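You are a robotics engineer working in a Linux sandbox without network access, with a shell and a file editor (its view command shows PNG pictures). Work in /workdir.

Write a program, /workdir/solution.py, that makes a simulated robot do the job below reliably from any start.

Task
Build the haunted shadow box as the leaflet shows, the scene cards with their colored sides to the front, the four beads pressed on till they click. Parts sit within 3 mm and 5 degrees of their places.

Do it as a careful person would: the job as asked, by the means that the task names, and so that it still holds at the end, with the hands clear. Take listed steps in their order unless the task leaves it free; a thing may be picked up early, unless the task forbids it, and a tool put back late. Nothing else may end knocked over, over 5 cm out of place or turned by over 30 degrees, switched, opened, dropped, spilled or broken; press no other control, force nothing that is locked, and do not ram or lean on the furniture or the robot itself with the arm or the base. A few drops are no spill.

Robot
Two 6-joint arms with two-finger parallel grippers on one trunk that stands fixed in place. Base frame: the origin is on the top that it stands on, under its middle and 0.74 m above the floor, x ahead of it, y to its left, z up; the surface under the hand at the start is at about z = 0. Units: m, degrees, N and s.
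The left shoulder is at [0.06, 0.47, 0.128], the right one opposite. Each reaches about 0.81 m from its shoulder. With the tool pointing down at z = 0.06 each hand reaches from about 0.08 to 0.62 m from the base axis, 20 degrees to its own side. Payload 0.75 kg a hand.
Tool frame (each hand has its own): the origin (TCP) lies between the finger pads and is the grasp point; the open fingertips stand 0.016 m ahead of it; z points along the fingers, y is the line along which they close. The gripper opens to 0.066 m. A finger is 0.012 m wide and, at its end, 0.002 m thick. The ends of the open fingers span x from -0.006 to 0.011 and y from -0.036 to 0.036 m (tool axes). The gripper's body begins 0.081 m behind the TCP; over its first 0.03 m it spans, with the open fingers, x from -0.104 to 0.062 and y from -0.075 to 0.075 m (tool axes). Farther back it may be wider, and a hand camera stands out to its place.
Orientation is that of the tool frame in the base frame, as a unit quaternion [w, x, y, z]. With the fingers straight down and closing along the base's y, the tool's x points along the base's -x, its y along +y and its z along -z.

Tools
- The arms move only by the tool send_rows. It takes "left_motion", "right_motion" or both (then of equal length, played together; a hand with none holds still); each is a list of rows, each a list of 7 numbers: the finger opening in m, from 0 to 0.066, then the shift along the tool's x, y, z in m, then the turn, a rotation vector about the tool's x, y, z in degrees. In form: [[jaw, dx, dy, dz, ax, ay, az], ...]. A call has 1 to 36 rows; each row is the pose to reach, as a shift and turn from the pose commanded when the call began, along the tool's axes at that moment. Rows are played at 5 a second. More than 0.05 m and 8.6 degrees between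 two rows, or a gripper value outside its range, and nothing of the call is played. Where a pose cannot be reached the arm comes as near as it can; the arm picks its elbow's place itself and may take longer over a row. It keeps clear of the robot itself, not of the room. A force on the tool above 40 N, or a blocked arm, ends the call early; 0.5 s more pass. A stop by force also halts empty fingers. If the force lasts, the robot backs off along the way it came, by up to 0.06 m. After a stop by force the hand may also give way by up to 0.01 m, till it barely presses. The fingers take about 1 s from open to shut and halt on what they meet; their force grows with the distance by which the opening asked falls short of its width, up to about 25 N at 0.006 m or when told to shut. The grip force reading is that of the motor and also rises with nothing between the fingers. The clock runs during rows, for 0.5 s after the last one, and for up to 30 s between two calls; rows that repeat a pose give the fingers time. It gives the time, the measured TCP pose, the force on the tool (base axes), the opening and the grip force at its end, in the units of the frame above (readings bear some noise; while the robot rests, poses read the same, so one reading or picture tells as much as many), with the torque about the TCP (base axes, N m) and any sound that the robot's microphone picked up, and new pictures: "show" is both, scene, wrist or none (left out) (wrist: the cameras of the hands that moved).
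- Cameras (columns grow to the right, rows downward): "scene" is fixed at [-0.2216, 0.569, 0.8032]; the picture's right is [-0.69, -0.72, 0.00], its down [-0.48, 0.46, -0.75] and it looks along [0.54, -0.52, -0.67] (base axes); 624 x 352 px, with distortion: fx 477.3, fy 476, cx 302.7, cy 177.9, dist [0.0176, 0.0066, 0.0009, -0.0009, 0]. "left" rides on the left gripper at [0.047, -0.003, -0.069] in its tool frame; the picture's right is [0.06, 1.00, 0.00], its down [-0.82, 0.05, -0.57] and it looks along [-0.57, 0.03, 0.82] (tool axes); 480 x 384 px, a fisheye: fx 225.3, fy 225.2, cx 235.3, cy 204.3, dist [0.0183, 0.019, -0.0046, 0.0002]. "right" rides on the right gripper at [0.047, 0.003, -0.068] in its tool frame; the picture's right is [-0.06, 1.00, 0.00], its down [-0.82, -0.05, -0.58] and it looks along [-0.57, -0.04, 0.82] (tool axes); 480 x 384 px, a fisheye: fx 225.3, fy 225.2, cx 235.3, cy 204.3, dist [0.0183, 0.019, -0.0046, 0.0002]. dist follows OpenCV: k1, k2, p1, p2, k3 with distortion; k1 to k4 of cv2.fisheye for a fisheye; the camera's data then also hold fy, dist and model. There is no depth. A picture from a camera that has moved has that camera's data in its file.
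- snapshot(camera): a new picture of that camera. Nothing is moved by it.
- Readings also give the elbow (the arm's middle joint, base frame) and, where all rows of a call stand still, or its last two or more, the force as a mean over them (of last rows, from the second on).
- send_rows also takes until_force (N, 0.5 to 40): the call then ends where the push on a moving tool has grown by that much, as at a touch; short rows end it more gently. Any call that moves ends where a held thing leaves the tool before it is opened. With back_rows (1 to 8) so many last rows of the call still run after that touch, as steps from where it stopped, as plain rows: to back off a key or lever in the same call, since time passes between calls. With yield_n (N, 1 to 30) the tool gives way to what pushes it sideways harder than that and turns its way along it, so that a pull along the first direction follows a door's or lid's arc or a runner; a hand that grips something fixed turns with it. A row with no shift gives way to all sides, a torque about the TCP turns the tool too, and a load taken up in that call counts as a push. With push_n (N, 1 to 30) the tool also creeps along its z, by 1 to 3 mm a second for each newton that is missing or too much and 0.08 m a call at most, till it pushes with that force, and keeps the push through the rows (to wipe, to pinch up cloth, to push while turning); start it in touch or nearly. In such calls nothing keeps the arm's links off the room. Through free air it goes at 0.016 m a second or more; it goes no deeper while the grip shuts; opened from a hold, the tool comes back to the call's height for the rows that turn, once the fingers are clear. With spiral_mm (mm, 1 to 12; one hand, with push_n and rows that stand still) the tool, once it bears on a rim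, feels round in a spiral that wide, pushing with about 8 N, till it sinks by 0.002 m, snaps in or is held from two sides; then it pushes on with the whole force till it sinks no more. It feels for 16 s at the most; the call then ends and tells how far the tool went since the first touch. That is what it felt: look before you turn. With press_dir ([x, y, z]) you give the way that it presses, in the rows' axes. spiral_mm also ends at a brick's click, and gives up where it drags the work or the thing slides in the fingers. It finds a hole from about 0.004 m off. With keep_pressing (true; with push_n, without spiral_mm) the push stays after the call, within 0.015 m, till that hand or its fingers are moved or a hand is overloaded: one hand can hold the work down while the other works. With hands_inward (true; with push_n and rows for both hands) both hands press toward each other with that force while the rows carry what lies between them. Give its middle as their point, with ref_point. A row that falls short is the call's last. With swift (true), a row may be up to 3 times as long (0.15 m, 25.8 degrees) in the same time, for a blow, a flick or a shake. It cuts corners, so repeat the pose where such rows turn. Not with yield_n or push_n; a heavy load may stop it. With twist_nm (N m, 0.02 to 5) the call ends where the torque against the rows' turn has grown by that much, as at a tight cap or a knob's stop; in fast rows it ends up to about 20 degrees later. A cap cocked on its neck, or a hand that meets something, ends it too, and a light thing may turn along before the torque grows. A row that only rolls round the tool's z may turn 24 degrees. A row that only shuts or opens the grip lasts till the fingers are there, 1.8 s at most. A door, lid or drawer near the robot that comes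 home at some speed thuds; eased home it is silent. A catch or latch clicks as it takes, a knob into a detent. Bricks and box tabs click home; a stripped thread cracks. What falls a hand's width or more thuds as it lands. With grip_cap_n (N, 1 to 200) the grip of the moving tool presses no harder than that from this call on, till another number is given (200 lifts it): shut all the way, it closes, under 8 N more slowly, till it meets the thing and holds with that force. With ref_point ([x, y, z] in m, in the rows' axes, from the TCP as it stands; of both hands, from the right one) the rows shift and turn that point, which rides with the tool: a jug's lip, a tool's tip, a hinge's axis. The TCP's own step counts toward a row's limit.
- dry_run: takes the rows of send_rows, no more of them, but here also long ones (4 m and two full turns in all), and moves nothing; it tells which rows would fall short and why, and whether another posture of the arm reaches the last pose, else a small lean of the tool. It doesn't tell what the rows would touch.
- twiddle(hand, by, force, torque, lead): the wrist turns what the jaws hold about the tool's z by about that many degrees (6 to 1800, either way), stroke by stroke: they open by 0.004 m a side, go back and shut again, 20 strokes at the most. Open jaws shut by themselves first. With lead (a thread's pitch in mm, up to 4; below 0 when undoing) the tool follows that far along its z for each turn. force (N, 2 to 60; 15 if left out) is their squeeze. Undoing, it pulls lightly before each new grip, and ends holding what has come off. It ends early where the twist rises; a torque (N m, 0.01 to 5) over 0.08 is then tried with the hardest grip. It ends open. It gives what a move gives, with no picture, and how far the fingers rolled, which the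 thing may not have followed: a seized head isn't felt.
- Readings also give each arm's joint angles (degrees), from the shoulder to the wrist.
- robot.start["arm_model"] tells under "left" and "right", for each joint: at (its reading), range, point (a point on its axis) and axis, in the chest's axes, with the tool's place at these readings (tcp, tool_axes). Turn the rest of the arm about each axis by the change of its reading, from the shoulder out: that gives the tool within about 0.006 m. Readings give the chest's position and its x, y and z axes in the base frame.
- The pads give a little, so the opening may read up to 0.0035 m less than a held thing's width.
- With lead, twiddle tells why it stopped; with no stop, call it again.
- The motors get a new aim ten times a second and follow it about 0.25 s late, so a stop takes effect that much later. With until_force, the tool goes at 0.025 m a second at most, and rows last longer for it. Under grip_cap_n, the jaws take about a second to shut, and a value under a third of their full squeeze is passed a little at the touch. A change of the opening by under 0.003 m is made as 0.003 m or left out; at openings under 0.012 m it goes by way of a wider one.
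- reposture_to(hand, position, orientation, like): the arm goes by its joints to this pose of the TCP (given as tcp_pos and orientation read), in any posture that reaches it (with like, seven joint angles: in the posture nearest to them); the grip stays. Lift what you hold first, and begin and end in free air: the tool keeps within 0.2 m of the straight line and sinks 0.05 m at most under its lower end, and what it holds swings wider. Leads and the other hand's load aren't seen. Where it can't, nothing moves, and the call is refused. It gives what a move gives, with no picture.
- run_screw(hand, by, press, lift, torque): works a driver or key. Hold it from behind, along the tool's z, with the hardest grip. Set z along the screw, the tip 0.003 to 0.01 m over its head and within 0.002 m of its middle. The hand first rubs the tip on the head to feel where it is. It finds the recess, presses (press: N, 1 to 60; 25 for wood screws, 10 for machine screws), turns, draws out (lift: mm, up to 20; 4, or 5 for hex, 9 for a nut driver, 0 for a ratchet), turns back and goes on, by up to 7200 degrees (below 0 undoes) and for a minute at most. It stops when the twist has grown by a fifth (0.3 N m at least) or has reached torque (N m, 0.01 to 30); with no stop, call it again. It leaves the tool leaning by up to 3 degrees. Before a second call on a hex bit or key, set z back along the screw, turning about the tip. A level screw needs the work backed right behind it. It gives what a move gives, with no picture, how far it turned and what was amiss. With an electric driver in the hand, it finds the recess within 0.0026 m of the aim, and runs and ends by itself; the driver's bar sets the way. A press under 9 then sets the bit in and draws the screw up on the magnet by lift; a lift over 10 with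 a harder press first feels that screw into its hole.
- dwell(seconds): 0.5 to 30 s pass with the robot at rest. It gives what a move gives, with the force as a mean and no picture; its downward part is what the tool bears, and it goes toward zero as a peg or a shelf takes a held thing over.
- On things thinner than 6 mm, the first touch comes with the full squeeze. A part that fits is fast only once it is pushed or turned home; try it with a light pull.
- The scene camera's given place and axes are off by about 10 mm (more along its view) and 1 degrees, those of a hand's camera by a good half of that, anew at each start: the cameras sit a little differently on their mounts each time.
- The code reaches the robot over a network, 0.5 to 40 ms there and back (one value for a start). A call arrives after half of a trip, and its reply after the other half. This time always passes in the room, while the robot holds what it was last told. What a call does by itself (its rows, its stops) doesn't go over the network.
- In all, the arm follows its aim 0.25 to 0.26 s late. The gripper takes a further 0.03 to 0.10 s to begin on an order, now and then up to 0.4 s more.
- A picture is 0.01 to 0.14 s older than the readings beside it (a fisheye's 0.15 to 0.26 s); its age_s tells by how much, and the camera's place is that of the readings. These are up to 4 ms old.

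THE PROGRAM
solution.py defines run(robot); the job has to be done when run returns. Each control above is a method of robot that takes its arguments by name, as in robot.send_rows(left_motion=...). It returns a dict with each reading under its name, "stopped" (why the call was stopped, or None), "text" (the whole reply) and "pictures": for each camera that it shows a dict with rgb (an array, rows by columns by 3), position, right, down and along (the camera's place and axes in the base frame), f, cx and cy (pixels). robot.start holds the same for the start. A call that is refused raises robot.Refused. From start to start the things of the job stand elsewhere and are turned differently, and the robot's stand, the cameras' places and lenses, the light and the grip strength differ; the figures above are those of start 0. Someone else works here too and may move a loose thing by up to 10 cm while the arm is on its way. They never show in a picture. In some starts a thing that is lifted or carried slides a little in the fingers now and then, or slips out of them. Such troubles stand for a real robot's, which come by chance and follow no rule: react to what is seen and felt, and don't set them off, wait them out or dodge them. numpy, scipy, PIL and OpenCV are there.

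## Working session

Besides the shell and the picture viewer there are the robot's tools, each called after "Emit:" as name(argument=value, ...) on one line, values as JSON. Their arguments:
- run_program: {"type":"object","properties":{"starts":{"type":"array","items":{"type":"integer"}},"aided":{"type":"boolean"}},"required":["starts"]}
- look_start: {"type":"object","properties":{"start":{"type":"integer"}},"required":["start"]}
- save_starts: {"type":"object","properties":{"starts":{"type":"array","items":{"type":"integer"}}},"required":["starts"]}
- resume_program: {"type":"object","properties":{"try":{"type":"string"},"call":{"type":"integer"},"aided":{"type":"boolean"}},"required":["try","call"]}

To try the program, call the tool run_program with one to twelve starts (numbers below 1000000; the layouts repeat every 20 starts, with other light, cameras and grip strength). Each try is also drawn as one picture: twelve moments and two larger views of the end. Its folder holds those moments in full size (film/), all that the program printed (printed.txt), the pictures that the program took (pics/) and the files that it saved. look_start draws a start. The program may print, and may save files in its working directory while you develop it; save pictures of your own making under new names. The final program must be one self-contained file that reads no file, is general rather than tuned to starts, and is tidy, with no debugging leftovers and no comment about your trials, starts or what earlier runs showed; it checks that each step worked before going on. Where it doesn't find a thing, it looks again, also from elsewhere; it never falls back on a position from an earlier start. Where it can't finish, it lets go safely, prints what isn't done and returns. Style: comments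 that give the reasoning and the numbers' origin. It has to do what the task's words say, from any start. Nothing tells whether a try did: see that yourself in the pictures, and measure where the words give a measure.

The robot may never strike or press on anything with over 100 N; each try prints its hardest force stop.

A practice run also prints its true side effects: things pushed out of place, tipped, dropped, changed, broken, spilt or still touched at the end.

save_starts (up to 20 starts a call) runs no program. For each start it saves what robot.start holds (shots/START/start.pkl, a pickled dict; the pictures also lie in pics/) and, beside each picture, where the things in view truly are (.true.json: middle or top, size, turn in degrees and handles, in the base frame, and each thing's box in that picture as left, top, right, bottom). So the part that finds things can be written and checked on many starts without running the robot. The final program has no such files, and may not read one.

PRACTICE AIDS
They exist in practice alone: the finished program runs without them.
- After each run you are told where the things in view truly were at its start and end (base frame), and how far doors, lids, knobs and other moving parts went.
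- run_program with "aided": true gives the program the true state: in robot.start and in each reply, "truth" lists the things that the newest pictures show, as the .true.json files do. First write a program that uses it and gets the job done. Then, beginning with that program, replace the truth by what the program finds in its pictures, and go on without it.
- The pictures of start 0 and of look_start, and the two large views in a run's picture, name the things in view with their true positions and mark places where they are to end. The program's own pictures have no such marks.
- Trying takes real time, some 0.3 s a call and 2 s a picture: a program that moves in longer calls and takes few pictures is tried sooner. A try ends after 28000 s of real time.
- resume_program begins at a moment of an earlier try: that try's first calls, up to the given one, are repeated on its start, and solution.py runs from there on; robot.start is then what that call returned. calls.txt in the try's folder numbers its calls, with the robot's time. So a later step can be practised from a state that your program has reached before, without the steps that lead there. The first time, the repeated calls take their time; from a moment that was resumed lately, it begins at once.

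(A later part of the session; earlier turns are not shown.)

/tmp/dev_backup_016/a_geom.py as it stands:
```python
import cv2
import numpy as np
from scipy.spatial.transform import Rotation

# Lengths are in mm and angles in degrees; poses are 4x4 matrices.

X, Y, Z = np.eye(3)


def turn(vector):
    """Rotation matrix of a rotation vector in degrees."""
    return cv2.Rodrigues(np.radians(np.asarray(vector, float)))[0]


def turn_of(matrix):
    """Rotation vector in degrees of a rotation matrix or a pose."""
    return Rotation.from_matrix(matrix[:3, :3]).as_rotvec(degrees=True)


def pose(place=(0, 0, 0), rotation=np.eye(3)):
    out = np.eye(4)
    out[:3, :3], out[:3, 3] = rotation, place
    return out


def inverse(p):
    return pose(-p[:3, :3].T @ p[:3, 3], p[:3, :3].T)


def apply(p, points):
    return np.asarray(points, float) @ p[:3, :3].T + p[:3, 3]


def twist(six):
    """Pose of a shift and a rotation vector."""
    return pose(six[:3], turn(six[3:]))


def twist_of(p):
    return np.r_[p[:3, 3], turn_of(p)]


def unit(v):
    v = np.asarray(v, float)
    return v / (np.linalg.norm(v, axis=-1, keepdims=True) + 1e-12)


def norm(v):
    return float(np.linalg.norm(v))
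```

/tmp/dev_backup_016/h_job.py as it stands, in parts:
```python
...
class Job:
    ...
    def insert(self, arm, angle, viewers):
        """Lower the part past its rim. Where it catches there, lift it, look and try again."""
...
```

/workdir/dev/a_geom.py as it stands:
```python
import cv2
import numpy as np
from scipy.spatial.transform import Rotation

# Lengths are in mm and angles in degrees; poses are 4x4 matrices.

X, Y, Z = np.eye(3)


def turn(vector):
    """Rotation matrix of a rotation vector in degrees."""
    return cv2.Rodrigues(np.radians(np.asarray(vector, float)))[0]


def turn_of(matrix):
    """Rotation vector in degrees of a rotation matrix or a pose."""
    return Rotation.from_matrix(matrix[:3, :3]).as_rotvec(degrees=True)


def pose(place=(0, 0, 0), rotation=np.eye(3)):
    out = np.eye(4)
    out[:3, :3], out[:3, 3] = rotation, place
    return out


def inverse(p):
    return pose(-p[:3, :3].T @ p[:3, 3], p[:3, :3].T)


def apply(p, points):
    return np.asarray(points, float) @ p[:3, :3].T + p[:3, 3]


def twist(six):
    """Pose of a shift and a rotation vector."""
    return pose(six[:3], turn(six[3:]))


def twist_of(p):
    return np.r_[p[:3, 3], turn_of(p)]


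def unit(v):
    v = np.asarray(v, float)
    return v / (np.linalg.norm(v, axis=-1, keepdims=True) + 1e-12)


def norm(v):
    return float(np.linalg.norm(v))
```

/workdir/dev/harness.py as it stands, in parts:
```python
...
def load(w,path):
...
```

```bash
cd /workdir; cat > dev/t_slide.py <<'E'
import pickle,sys,glob,re
sys.path.insert(0,'/workdir/dev')
from a_geom import *
np.set_printoptions(precision=1,suppress=True)
PAD=np.array([3.3,0,11.5])
for d in sorted(glob.glob(f'/workdir/runs/{sys.argv[1]}_start*')):
    L=pickle.load(open(d+'/log.pkl','rb'));print(d.split('/')[-1]);last={}
    for i,p in enumerate(L):
        if 'poses' not in p: continue
        tools=[t for n,t in p['poses'] if n=='palm'];t=tools[p['hand']=='right']@pose(PAD)
        if p['opening']>45: 
            for k in [k for k in last if k[0]==p['hand']]: del last[k]
            continue
        for k,(n,P) in enumerate(p['poses'][3:21]):
            rel=inverse(t)@P;key=(p['hand'],k)
            if key in last and key[1]==last.get((p['hand'],'cur')):
                ch=twist_of(rel@inverse(last[key]))
                if 2.5<norm(ch)<60: print('   ',i,p['call'],n,ch,p['opening'])
            last[key]=rel
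        M=[m for m in pickle.load(open(d+'/moves.pkl','rb')) if m['n']<=p['call'] and m['hand']==p['hand']][-1]
        if M['held']:
            c=[(norm((inverse(t)@P)[:3,3]),k) for k,(n,P) in enumerate(p['poses'][3:21]) if n==M['held']];last[p['hand'],'cur']=min(c)[1]
        else: last.pop((p['hand'],'cur'),None)
E
python3 dev/t_slide.py 018; cat dev/d_vision.py | sed -n 150,387p
```

```text
018_start10
    44 146 wall [ 0.4  0.4 44.6  0.5 -0.3  0.2] 28.1
    54 175 wall [ 0.4 -0.1 46.9 -0.   0.1 -0. ] 28.1
    63 201 blue card [ 5.1  0.8 53.5  0.1 -0.2 -0.2] 14.200000000000001
    73 230 purple card [ 3.1  2.1 52.3 -0.  -0.2 -0.1] 13.899999999999999
    83 260 black card [ 2.2  0.8 53.9  0.1 -0.2 -0.1] 13.899999999999999
    93 291 green card [ 2.6  1.6 54.5 -0.3  0.2  0.1] 13.899999999999999
    103 324 white card [ 3.3  1.7 55.  -0.5  0.2 -0.1] 13.899999999999999
    110 351 roof [-0.2 -0.7 45.4  0.3 -0.1 -0. ] 33.5
    117 374 bead [-2.5  1.5 43.3 -0.1 -0.3 -0.4] 29.9
    124 403 bead [ 0.2 -1.  45.2 -1.5  0.5  0.2] 30.0
    131 435 bead [ 1.   0.6 45.1 -0.1 -0.7  0.1] 29.5
    138 464 bead [-0.2 -0.4 45.6 -0.3 -0.4  0. ] 29.5
018_start11
    40 117 wall [ 0.7  0.7 44.2 -0.2 -0.   0.1] 28.1
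    50 146 wall [ 0.  -0.4 46.   0.2  0.  -0.1] 28.1
    59 174 blue card [ 6.1  1.2 54.1  0.6  0.  -0.8] 14.0
    69 204 purple card [-3.1  0.3 52.9  0.1  0.  -0.2] 14.200000000000001
    79 237 black card [ 2.3  1.4 54.5 -0.2  0.1 -0.2] 13.899999999999999
    84 262 green card [ 0.9 -0.1  1.8  0.1  3.3 -0.1] 2.0
    90 275 green card [ 3.   1.1 53.3  0.4 -0.4  0. ] 13.899999999999999
    100 303 white card [ 3.2  1.3 54.4  0.4 -0.2  0.1] 13.899999999999999
    107 328 roof [-0.8  0.6 46.2  0.1 -0.3  0.1] 34.5
    114 350 bead [-1.5  0.1 44.9  0.2 -0.4  0.1] 29.3
    121 378 bead [-0.1  0.  46.2  0.1 -0.3  0. ] 29.6
    132 420 bead [ 0.7  0.8 47.8 -0.1 -0.2  0. ] 29.4
    139 449 bead [-0.4 -0.  45.2 -0.2 -0.1 -0.2] 29.4
    168 541 cat [-1.1 -0.3 45.4  0.6  0.1  0.3] 28.7
    177 568 bat [ 0.6 -1.  45.  -0.3  0.3  0.2] 18.5
018_start12
    40 123 wall [ 1.9  1.1 45.   0.1  0.2 -0.3] 28.1
    50 152 wall [ 1.3 -0.8 45.8  0.   0.2  0.1] 28.1
    61 183 blue card [ 8.7  0.7 50.9 -0.1  0.  -0.1] 13.799999999999999
    71 210 purple card [ 6.5  1.  52.1 -0.   0.1 -0. ] 14.0
    81 238 black card [ 5.6  0.4 53.8 -0.3 -0.1 -0. ] 13.799999999999999
    91 266 green card [ 6.2  0.8 53.9  0.1  0.5 -0.4] 13.799999999999999
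    99 292 white card [ 1.5  0.1  3.2 -0.5  0.6 -0. ] 1.8
    101 297 white card [ 4.9  0.8 50.1  0.5 -0.7 -0.5] 13.799999999999999
    108 325 roof [-0.3 -0.1 45.6 -0.3 -0.2  0.2] 34.0
    115 349 bead [ 0.9  0.9 45.8  0.   0.1 -0.3] 29.2
    122 379 bead [-0.3 -0.2 44.7 -0.4 -1.  -0.2] 29.4
    130 410 bead [-0.8  0.8 46.2 -0.5  0.6 -0.1] 29.4
    137 441 bead [ 0.8 -0.5 46.1  0.4 -0.2 -0.3] 29.9
    151 489 ghost [1.3 0.  0.1 1.5 5.  1.5] 37.3
    169 625 ghost [-2.4 -0.8  2.8  1.1 -6.1 -0.5] 37.3
    175 639 ghost [ 0.6  0.2 -1.2  0.2  1.9  1. ] 36.8
    181 689 ghost [ 0.2 -0.1 -0.4  3.8 -7.9  0. ] 36.8
    183 709 ghost [-0.2 -0.  -0.1  1.1 -2.6 -0.2] 36.1
    198 750 cat [-1.1  0.4 45.9  0.4 -0.2 -0.4] 29.7
    207 776 bat [ 0.4 -1.1 46.6 -0.5 -0.1 -0. ] 18.4
018_start13
    40 127 wall [ 0.7 -2.4 44.5  0.4 -0.2  0.1] 27.900000000000002
    50 165 wall [ 0.6  0.5 49.4  0.1 -0.3  0.4] 27.900000000000002
    59 193 blue card [-6.4 -0.2 58.2 -0.1 -0.6 -0. ] 14.1
    69 223 purple card [-4.4 -0.3 55.9 -0.1 -0.4 -0. ] 13.899999999999999
    79 253 black card [-5.9 -0.  57.4 -0.6 -0.7 -0.2] 13.899999999999999
    89 284 green card [ 5.2 -1.2 56.2  0.3  0.1 -0.1] 13.899999999999999
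    99 316 white card [-4.9  1.2 55.7 -0.6 -0.8 -0. ] 13.899999999999999
    106 341 roof [ 0.7 -0.8 46.8  0.1 -0.2  0.1] 34.4
    113 367 bead [ 5.3  0.4 48.4 -0.1  1.  -0.3] 30.0
    120 405 bead [ 0.8 -0.2 43.9 -0.9  0.2 -0.8] 29.6
    128 440 bead [ 1.  -0.1 45.  -0.3  0.1 -0.6] 29.8
    135 471 bead [ 0.3 -0.4 44.2  0.  -0.7  0.1] 29.8
    169 598 cat [-1.  -0.7 44.6 -0.   0.   0.3] 29.6
    178 632 bat [-0.7 -0.5 45.1  0.4 -0.2  0.3] 18.2
018_start14
    43 147 wall [ 1.3 -0.2 44.2  0.2 -0.   0.3] 27.900000000000002
    53 176 wall [-0.3 -0.3 46.2  0.  -0.2 -0. ] 27.900000000000002
    62 204 blue card [ 3.2  0.7 51.4  0.1 -0.2 -0.2] 14.1
    71 232 purple card [ 4.5  1.3 52.  -0.2 -0.2  0.2] 14.1
    80 262 black card [ 3.2  0.7 53.2 -0.7 -0.1  0.3] 13.899999999999999
    89 289 green card [ 3.1  0.6 53.4  0.1 -0.4 -0.1] 13.899999999999999
    99 319 white card [ 6.3  0.2 52.8  0.2  0.2  0.1] 13.899999999999999
    106 343 roof [-0.6  1.9 46.5  0.2  0.1  0.3] 34.4
    113 367 bead [ 0.6  0.1 46.6 -0.   0.5  0.2] 29.3
    118 391 bead [-1.9 -0.1  2.3 -0.5 10.   0.6] 14.8
    120 397 bead [ 1.9 -0.1 -1.8 -1.2 -8.8  0.3] 14.8
    126 417 bead [ 0.3  0.7 44.  -0.3 -0.3  0.1] 29.8
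    134 448 bead [-0.6  0.  45.6 -0.4 -0.3 -0.1] 29.5
    141 478 bead [-0.5  0.2 44.8  0.1 -0.8 -0. ] 29.5
    166 569 cat [ 0.9  0.   0.5  0.6 -3.  -0.6] 18.599999999999998
    168 582 cat [ 0.4  0.2 -6.5 -0.4  4.8 -1.3] 18.599999999999998
    170 589 cat [-1.7 -0.3  6.   0.7 -3.3  2.3] 18.599999999999998
    180 615 cat [-0.2  0.3 45.1  0.1  0.1  0. ] 29.6
    189 643 bat [ 1.2  1.1 44.6  0.2  0.3  0.2] 18.4
018_start15
    43 121 wall [ 0.2  1.9 43.  -0.  -0.1 -0.2] 28.1
    53 151 wall [-0.6 -1.6 44.5 -0.   0.  -0.2] 28.1
    62 179 blue card [-3.2 -1.5 54.7 -0.8 -0.2 -0.4] 14.0
    71 205 purple card [-0.6 -1.4 54.7 -0.3 -0.6 -0.2] 13.899999999999999
    80 232 black card [-2.4 -0.5 56.2  0.4 -0.5 -0.1] 13.899999999999999
    85 252 green card [ 0.2 -0.1  2.5 -0.2  1.8 -0.3] 2.0
    89 260 green card [ 0.1  1.4 53.5  0.4 -0.2 -0.2] 13.899999999999999
    98 287 white card [ 0.1  1.  54.1  0.5 -0.1 -0.1] 13.899999999999999
    107 317 roof [-0.3 -1.3 40.8  0.3 -0.5  0.1] 34.1
    114 342 bead [-0.7 -0.9 45.6  0.1 -0.4  0.2] 29.9
    122 373 bead [ 0.2 -0.7 44.2  0.6 -1.8  0.4] 30.0
    129 402 bead [-1.1 -0.8 49.2 -0.4 -0.5  0.2] 29.6
    136 431 bead [-0.1 -0.1 45.6 -0.1 -0.1  0.1] 29.4
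    167 530 cat [-1.9  0.2 45.2 -0.4 -0.4 -0. ] 29.6
    176 560 bat [ 1.1  1.  46.5 -0.4  0.4 -0.3] 18.5
018_start16
    39 122 wall [ 0.4  0.9 44.3  0.1  0.2 -0.2] 28.0
    49 153 wall [-0.3  0.3 44.1 -0.  -0.1 -0. ] 28.0
    60 182 blue card [-5.2 -0.4 51.7 -0.   0.  -0.1] 14.0
    69 206 purple card [-4.2 -1.4 53.1  0.1 -0.  -0. ] 14.0
    79 233 black card [-1.7 -0.4 54.9  0.5 -0.3  0.2] 14.0
    89 263 green card [-4.  -0.4 54.1  0.3  0.1  0.1] 14.0
    98 289 white card [-5.3 -0.6 55.4 -0.  -0.1  0.1] 14.0
    105 313 roof [-0.3 -0.1 44.2 -0.1  0.   0.1] 34.4
    112 338 bead [ 0.3  0.3 46.7  1.4  0.1 -1.8] 29.4
    119 367 bead [ 0.5 -0.5 44.5  0.1 -0.6  0.1] 29.6
    126 397 bead [-0.1  0.3 45.4  0.1 -0.6 -0.1] 29.8
    133 424 bead [-0.3 -0.4 44.7  0.2 -0.8 -0.1] 29.6
    142 466 pumpkin [-0.4 -0.3 -5.4  5.2  0.3 -2.3] 37.199999999999996
    173 575 cat [-1.7 -0.1  2.2 -0.7 -9.6 -0.8] 18.599999999999998
    177 589 cat [ 0.2 -0.5 43.7 -0.1  0.5 -0.2] 28.8
    186 615 bat [-0.1  0.2 43.9 -0.  -0.1  0.1] 18.4
018_start17
    43 129 wall [ 3.3  0.2 45.9  0.4  0.2  0. ] 28.1
    53 162 wall [-0.6 -1.  44.7  0.1  0.1  0. ] 28.1
    62 188 blue card [-1.7  0.4 52.4  0.5  0.6  0.2] 14.200000000000001
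    72 218 purple card [-4.  -1.4 52.4 -0.2  0.1 -0.1] 14.200000000000001
    81 249 black card [ 3.5  1.  51.5  0.2 -0.4 -0.1] 13.899999999999999
    90 275 green card [-2.4 -2.8 53.3 -0.2  0.2 -0.3] 13.899999999999999
    99 306 white card [-0.6 -0.2 51.7 -0.2 -0.1  0. ] 13.899999999999999
    106 335 roof [-2.1  1.  46.9  0.3 -0.8 -0.1] 34.2
    113 364 bead [ 0.2 -0.1  0.5 -0.4  8.6 -0.2] 14.200000000000001
    120 392 bead [ 1.4  0.6 47.1  0.3 -1.4 -1.3] 29.3
    127 422 bead [-0.5  0.  46.2 -1.4 -0.9 -0.4] 29.9
    135 454 bead [-2.1  1.2 47.6 -0.9 -0.3  0. ] 29.3
    142 484 bead [-0.4 -0.6 46.   0.5 -0.7 -0.3] 29.3
    171 584 cat [ 0.1 -0.4 45.8 -0.5 -0.5  0.3] 29.6
    180 616 bat [-0.7 -1.4 46.7  1.6 -0.7  0.7] 18.3
018_start18
    40 135 wall [ 2.   0.6 44.9  0.  -0.3  0.2] 28.1
    50 165 wall [ 1.8 -0.5 48.7 -0.3 -0.1  0.2] 28.1
    59 193 blue card [ 8.   0.9 52.  -0.1 -0.1 -0.1] 14.0
    69 221 purple card [-6.2 -0.7 53.9 -0.2 -0.3 -0.1] 13.899999999999999
    79 249 black card [ 4.5  1.9 52.5  0.   0.2  0.3] 13.899999999999999
    89 279 green card [ 4.5  2.2 57.9  0.3  0.1 -0.4] 13.899999999999999
    99 309 white card [-5.5 -2.3 53.8  0.4 -0.1  0. ] 13.899999999999999
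    106 334 roof [-1.1  0.6 48.5 -0.  -0.2 -0.3] 34.4
    114 362 bead [ 0.9  2.3 47.4 -0.1  0.5 -0. ] 29.9
    121 395 bead [-0.2 -1.  46.7 -0.1 -0.9 -0. ] 29.9
    129 426 bead [ 0.9 -0.3 48.   1.4  0.5 -1. ] 29.9
    136 457 bead [-0.6 -0.3 47.6 -0.  -0.7 -0.1] 30.099999999999998
    166 553 cat [-1.2  0.1 45.9 -0.1 -0.   0. ] 29.5
    175 582 bat [-0.4  0.3 46.1  0.  -0.9 -0.3] 18.4
018_start2
    40 121 wall [ 1.3 -0.1 44.8  0.6 -0.1 -0. ] 28.1
    50 151 wall [-0.8 -0.5 45.4  0.4  0.2  0.1] 28.1
    59 180 blue card [ 2.8  0.  51.  -0.1 -0.2  0.3] 14.200000000000001
    68 206 purple card [-3.9 -1.1 54.2 -0.8 -0.  -0.1] 13.899999999999999
    77 235 black card [ 3.4  1.3 54.1  0.1  0.4 -0.1] 13.899999999999999
    86 259 green card [-3.5  0.6 53.8  0.  -0.6  0.1] 13.899999999999999
    95 288 white card [ 2.   0.  54.  -0.3  0.4  0.2] 13.899999999999999
    102 314 roof [ 1.1 -0.1 46.3 -0.3  0.3 -0.1] 33.6
    109 339 bead [-0.2  0.7 45.  -0.3  0.7 -0.1] 29.3
    116 372 bead [-0.5 -0.2 44.6  0.3 -0.4  0. ] 29.9
    124 402 bead [-1.4 -0.7 47.2 -0.5 -0.   0.1] 29.6
    131 429 bead [-0.2 -1.1 44.7  0.6 -2.   0.5] 29.6
    160 525 cat [-0.6 -0.1 45.1  0.1  0.   0.1] 28.7
    169 550 bat [-0.3  0.  44.3  0.5  0.2 -0. ] 18.3
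018_start7
    42 132 wall [-0.4 -2.1 44.3 -0.3  0.  -0. ] 28.1
    46 144 wall [-0.1  0.1  9.9 -0.1  4.5 -0.2] 12.9
    54 167 wall [ 0.1 -0.3 46.1 -0.1  0.2  0.2] 28.1
    63 196 blue card [ 5.5  1.3 56.1  0.3  0.4 -0.3] 14.1
    72 222 purple card [-2.3 -1.6 53.7  0.  -0.6 -0.2] 13.799999999999999
    81 251 black card [-4.2 -1.5 53.8  0.4 -0.4 -0.2] 13.799999999999999
    92 282 green card [ 3.5  1.2 53.2  0.2 -0.1 -0.1] 13.799999999999999
    102 316 white card [ 4.6  0.3 54.3  0.4  0.1 -0.4] 13.799999999999999
    109 343 roof [-0.4 -0.6 46.5 -0.2 -0.   0.2] 34.3
    114 365 bead [ 0.5 -0.1  0.2 -0.  -2.5 -0.3] 15.0
    116 370 bead [-2.3  0.8 46.3 -0.1  1.9  0.4] 29.9
    123 401 bead [ 0.   0.5 46.8 -0.1  0.5 -0. ] 29.9
    131 433 bead [ 1.1  1.5 44.7  0.1 -0.1  0.4] 29.4
    136 454 bead [ 1.6  0.1 -1.   0.1 -7.  -0.1] 14.5
    142 473 bead [-0.5  0.3 44.3  0.1 -0.2  0.1] 29.4
    171 566 cat [-0.7 -1.2 44.5  0.3 -0.1  0.2] 29.6
    180 591 bat [ 0.8  0.9 45.6 -0.6  0.4  0.3] 18.0
018_start8
    42 149 wall [ 1.6 -0.7 44.6  0.2  0.1 -0.3] 28.299999999999997
    52 179 wall [ 0.   0.5 43.7  0.  -0.1  0. ] 28.1
    61 208 blue card [-4.2 -1.4 52.8  0.4  0.2  0.2] 14.3
    71 242 purple card [ 3.3 -0.2 52.5  0.3 -0.3  0.1] 13.799999999999999
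    80 267 black card [-1.1 -1.  54.2 -0.1 -0.3  0.1] 13.799999999999999
    90 300 green card [-1.2 -1.3 51.7 -0.3  0.4 -0. ] 13.799999999999999
    100 331 white card [ 1.   0.1 53.5  0.3 -0.3 -0.1] 13.799999999999999
    110 362 roof [ 0.1 -0.5 46.9 -0.2 -0.   0. ] 33.6
    117 393 bead [-0.   0.3 41.9 -2.  -1.9 -0.2] 29.9
    124 425 bead [ 1.  -1.  43.6  0.2 -0.   0.1] 29.9
    133 462 bead [-1.7  1.9 45.  -0.2 -0.2 -0.1] 29.9
    140 490 bead [ 0.4  1.1 44.5  1.   0.2  0.2] 29.9
    169 585 cat [-0.3 -1.7 43.5 -0.1 -0.7  0.1] 28.8
    178 615 bat [ 0.7 -0.  46.  -0.3 -0.2 -0.3] 18.4


class Outline:
    """The edge points of a node that a view should show."""

    def __init__(self, view, node, scene, masked=True):
        self.view, self.node = view, node
        shape, world = node.shape, node.world()
        eye = view.camera.world()[:3, 3]
        self.index = np.arange(len(shape.at))
        at = self.local_points()
        sight = apply(inverse(world), eye) - at
        distance = np.linalg.norm(sight, axis=1)
        sight = sight / distance[:, None]
        face, other = (sight * shape.face).sum(1), (sight * shape.other).sum(1)
        is_round = shape.radius != 0
        # An edge between two faces that are both in view is faint; it counts only where the narrower
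        # face is 4 pixels wide, so that it isn't mixed up with the outline beside it.
        crease = (np.minimum(face, other) > 0) & ~is_round
        wide = np.minimum(face, other) * shape.width * view.focal[0] / distance > 4
        keep = is_round | ((np.maximum(face, other) > 0.03) & (~crease | wide | (shape.width > 90)))
        keep &= np.abs((sight * shape.along).sum(1)) < 0.96
        # The way from the edge into the face that is turned more to the camera.
        first = ((face > other) | (shape.dark > 0))[:, None]
        front, rear = np.where(first, shape.face, shape.other), np.where(first, shape.other, shape.face)
        inward = np.where(is_round[:, None], shape.at - at, front * (front * rear).sum(1)[:, None] - rear)
        self.index, self.inward, self.crease = np.flatnonzero(keep), unit(inward[keep]), crease[keep]
        points, pixels, _ = self.place()
        seen = np.ones(len(points), bool)
        if len(points):
            seen = ~hidden(points, eye, [n for n in scene if n not in view.own], node)
            if masked:
                seen &= lookup(view.open, pixels[None])[0] > 0.99
        self.keep(seen)

    def keep(self, which):
        self.index, self.inward, self.crease = self.index[which], self.inward[which], self.crease[which]

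    def local_points(self):
        shape, i = self.node.shape, self.index
        at, radius = shape.at[i], shape.radius[i, None]
        sight = apply(inverse(self.node.world()), self.view.camera.world()[:3, 3]) - at
        sight[:, 2] = 0
        lean = np.minimum(np.abs(radius) / (np.linalg.norm(sight, axis=1, keepdims=True) + 1e-9), 1)
        sight = unit(sight)
        return at + radius * np.sqrt(1 - lean ** 2) * np.cross(Z, sight) + np.abs(radius) * lean * sight

    def place(self):
        """World points, their pixels, and the edges' outward normals in the picture."""
        local, world = self.local_points(), self.node.world()
        to_camera = inverse(self.view.camera.world()) @ world
        pixels, along, inward = self.view.project(apply(to_camera, np.array(
            [local, local + 0.1 * self.node.shape.along[self.index], local + 0.1 * self.inward])))
        normal = unit((along - pixels)[:, ::-1] * [1, -1])
        normal *= np.where(((inward - pixels) * normal).sum(1) > 0, -1, 1)[:, None]
        return apply(world, local), pixels, normal

    def measure(self, reach):
        """Seek each edge in the picture, up to reach pixels along its normal."""
        shape, view = self.node.shape, self.view
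        _, pixels, normal = self.place()
        n = int(2 * reach)
        steps = np.arange(-n - 5, n + 6) * 0.5
        line = pixels[:, None] + normal[:, None] * steps[:, None]
        side = 1.3 * (normal[:, ::-1] * [1, -1])[:, None]
        colour = (lookup(view.rgb, line) + lookup(view.rgb, line + side) + lookup(view.rgb, line - side)) / 3
        step = colour[:, 6:-2] - colour[:, 2:-6]
        slope = np.linalg.norm(colour[:, 5:-3] - colour[:, 3:-5], axis=2)
        # A change of hue counts for more than one of brightness, which may be a shadow.
        ratio = step / (colour[:, 4:-4] + 0.1)
        light = ratio.mean(2)
        contrast = np.sqrt(light ** 2 + 3 * ((ratio - light[..., None]) ** 2).sum(2))
        merit = contrast / (contrast + 0.15) * (contrast > 0.05)
        merit *= 0.1 + 0.9 * paint_match(colour[:, :-8], shape.paint[self.index, None]) ** 0.5
        merit *= (shape.dark[self.index, None] == 0) | (light < 0)
        before, peak, after = slope[:, :-2], slope[:, 1:-1], slope[:, 2:]
        steps = steps[5:-5]
        merit = merit[:, 1:-1] * ((peak >= before) & (peak > after))
        best = np.argmax(merit * np.exp(-0.5 * (steps / (0.6 * reach)) ** 2), 1)
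        i = np.arange(len(best))
        before, peak, after = before[i, best], peak[i, best], after[i, best]
        offset = steps[best] + 0.25 * np.clip((after - before) / (2 * peak - before - after + 1e-9), -1, 1)
        self.found, self.normal = pixels + normal * offset[:, None], normal
        self.merit = merit[i, best]

    def residual(self):
        """World points, how far (pixels) the found edges lie from them, and how that changes with them."""
        points = apply(self.node.world(), self.local_points())
        back = inverse(self.view.camera.world())
        moved = self.view.project(apply(back, points + 0.01 * np.vstack([[0, 0, 0], np.eye(3)])[:, None]))
        self.miss = ((self.found - moved[0]) * self.normal).sum(1)
        return points, self.miss, (((moved[1:] - moved[0]) * self.normal).sum(2) / 0.01).T

    def good(self):
        return (np.abs(self.miss) < 0.9) & (self.merit > 0.12)


class Fit:
    """Moves the free nodes until the edges of the targets lie on those in the views.

    covariance tells how far the free nodes may lie from where they are when the fit is made: six rows a
    node, shift and turn in its own axes. scene holds all that can hide something."""

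    def __init__(self, views, targets, free, covariance, scene):
        self.views, self.targets, self.free, self.scene = views, targets, free, scene
        self.stiffness, self.covariance = np.linalg.inv(covariance), covariance
        self.prior, self.outlines = self.state(), []

    def state(self):
        return [node.local.copy() for node in self.free]

    def restore(self, state):
        for node, local in zip(self.free, state):
            node.local = local.copy()

    def drift(self):
        return np.concatenate([twist_of(inverse(p) @ node.local) for node, p in zip(self.free, self.prior)])

    def look(self):
        outlines = [Outline(view, node, self.scene) for view in self.views for node in self.targets]
        self.outlines = [o for o in outlines if len(o.index)]

    def rows(self, outline):
        points, miss, gradient = outline.residual()
        jacobian = np.zeros((len(miss), 6 * len(self.free)))
        for k, node in enumerate(self.free):
            sign = (node in outline.node.chain()) - (node in outline.view.camera.chain())
            if sign:
                world = node.world()
                jacobian[:, 6 * k:6 * k + 3] = sign * gradient @ world[:3, :3]
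                jacobian[:, 6 * k + 3:6 * k + 6] = sign * np.radians(np.cross(points - world[:3, 3], gradient) @ world[:3, :3])
        return jacobian, miss

    def run(self, reaches=(5, 3, 2, 1.5)):
        for k, reach in enumerate(reaches):
            if k in (0, len(reaches) - 2):
                self.look()
            for outline in self.outlines:
                outline.measure(reach)
            for scale in (0.4 * reach, 0.25 * reach):
                matrix, pull = self.stiffness.copy(), -self.stiffness @ self.drift()
                for outline in self.outlines:
                    jacobian, miss = self.rows(outline)
                    # Neighbouring points share their errors, so each counts as good to 0.7 pixels only.
                    weight = outline.merit / (1 + (miss / scale) ** 2) / 0.7 ** 2
                    matrix += jacobian.T @ (jacobian * weight[:, None])
                    pull += jacobian.T @ (miss * weight)
                self.covariance = np.linalg.inv(matrix)
                for node, step in zip(self.free, (self.covariance @ pull).reshape(-1, 6)):
                    node.local = node.local @ twist(step)
        for outline in self.outlines:
            outline.residual()
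        return self

    def support(self, *nodes):
        """The share of the edge points in view that lie on an edge in the pictures, and how many are in view."""
        good = np.concatenate([np.zeros(0)] + [o.good() for o in self.outlines if not nodes or o.node in nodes])
        return good.sum() / max(len(good), 1), len(good)

    def merit(self):
        share, count = self.support()
        return share ** 2 * count


class Match:
    """Scores how well the targets' edges and colours would agree with the views if the mover, a node that
    they hang on, were shifted and turned. It is coarse, but fast enough for thousands of trials."""

    def __init__(self, views, targets, mover, scene):
        random, frame, self.sets = np.random.default_rng(0), mover.world(), []
        for view in views:
            eye = view.camera.world()
            edges, marks = [], []
            for node in targets:
                outline = Outline(view, node, scene, masked=False)
                points, _, normal = outline.place()
                plain = ~outline.crease | (node.shape.dark[outline.index] > 0)
                edges.append(np.c_[points, normal[:, 0] ** 2 - normal[:, 1] ** 2, 2 * normal[:, 0] * normal[:, 1]][plain])
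                marks.append(marks_in_view(view, node, scene))
            edges, marks = random.permutation(np.vstack(edges))[:140], random.permutation(np.vstack(marks))[:60]
            sign = (mover in targets[0].chain()) - (mover in view.camera.chain())
            if sign and len(edges):
                points = apply(inverse(frame), np.vstack([edges[:, :3], marks[:, :3]])).astype(np.float32)
                self.sets.append((view, sign, inverse(eye) @ frame, points, edges[:, 3:].astype(np.float32), marks[:, 3].astype(int)))

    def score(self, trials, blur):
        rotations, total = Rotation.from_rotvec(trials[:, 3:], degrees=True).as_matrix(), np.zeros(len(trials))
        for view, sign, to_camera, points, angles, paints in self.sets:
            r, t = rotations, trials[:, :3]
            if sign < 0:
                r = r.transpose(0, 2, 1)
                t = -np.einsum("nij,nj->ni", r, t)
            r, t = (to_camera[:3, :3] @ r).astype(np.float32), apply(to_camera, t).astype(np.float32)
            pixels = view.project(points @ r.transpose(0, 2, 1) + t[:, None])
            total += (lookup(view.edge_map(blur), pixels[:, :len(angles)]) * angles).sum(2).mean(1)
            for paint in set(paints):
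                total += lookup(view.paint_map(paint, blur), pixels[:, len(angles):][:, paints == paint]).sum(1) * 0.7 / len(paints)
        return total / max(len(self.sets), 1)

    def apart(self, a, b):
        """How many pixels two trials lie apart in the first view."""
        view, sign, to_camera, points = self.sets[0][:4]
        at = [view.project(apply(to_camera @ (twist(x) if sign > 0 else inverse(twist(x))), points[::5])) for x in (a, b)]
        return np.median(np.linalg.norm(at[0] - at[1], axis=1))


def candidates(views, targets, mover, doubt, scene, count=1500, keep=3):
    """Poses of the mover, which may be off with the covariance doubt, at which the targets agree best with
    the views: a random search that narrows round the best few."""
    random, root, match = np.random.default_rng(0), np.linalg.cholesky(doubt), Match(views, targets, mover, scene)
    if not match.sets:
        return [mover.local.copy()]
    whiten = np.linalg.inv(root).T

    def score(trials, blur):
        return match.score(trials, blur) - 0.01 * ((trials @ whiten) ** 2).sum(1)

    # The search starts as blurred as its trials lie apart in the picture.
    extent = np.sqrt(sum(match.apart(np.zeros(6), step) ** 2 for step in root.T))
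    blurs = [b for b in (8.0, 5.0, 3.0) if b < 0.25 * extent] + [2.0, 1.2]
    trials = random.normal(size=(count, 6)) @ root.T
    trials[0] = 0
    seeds = []
    for trial in trials[np.argsort(-score(trials, blurs[0]))[:count // 10]]:
        if len(seeds) < keep and all(match.apart(trial, seed) > 1.5 * blurs[0] for seed in seeds):
            seeds.append(trial)
    results = []
    for mean in seeds:
        covariance = doubt * min(0.6, 2.5 * blurs[0] / extent) ** 2
        for blur in np.repeat(blurs, 2):
            trials = mean + random.normal(size=(130, 6)) @ np.linalg.cholesky(covariance + 1e-9 * np.eye(6)).T
            trials[0] = mean
            scores = score(trials, blur)
            elite = trials[np.argsort(-scores)[:14]]
            covariance = 0.35 * covariance + 0.75 * (elite - mean).T @ (elite - mean) / len(elite)
            mean = elite[:7].mean(0)
        results.append((-scores.max(), mover.local @ twist(mean)))
    return [local for _, local in sorted(results, key=lambda r: r[0])]
```

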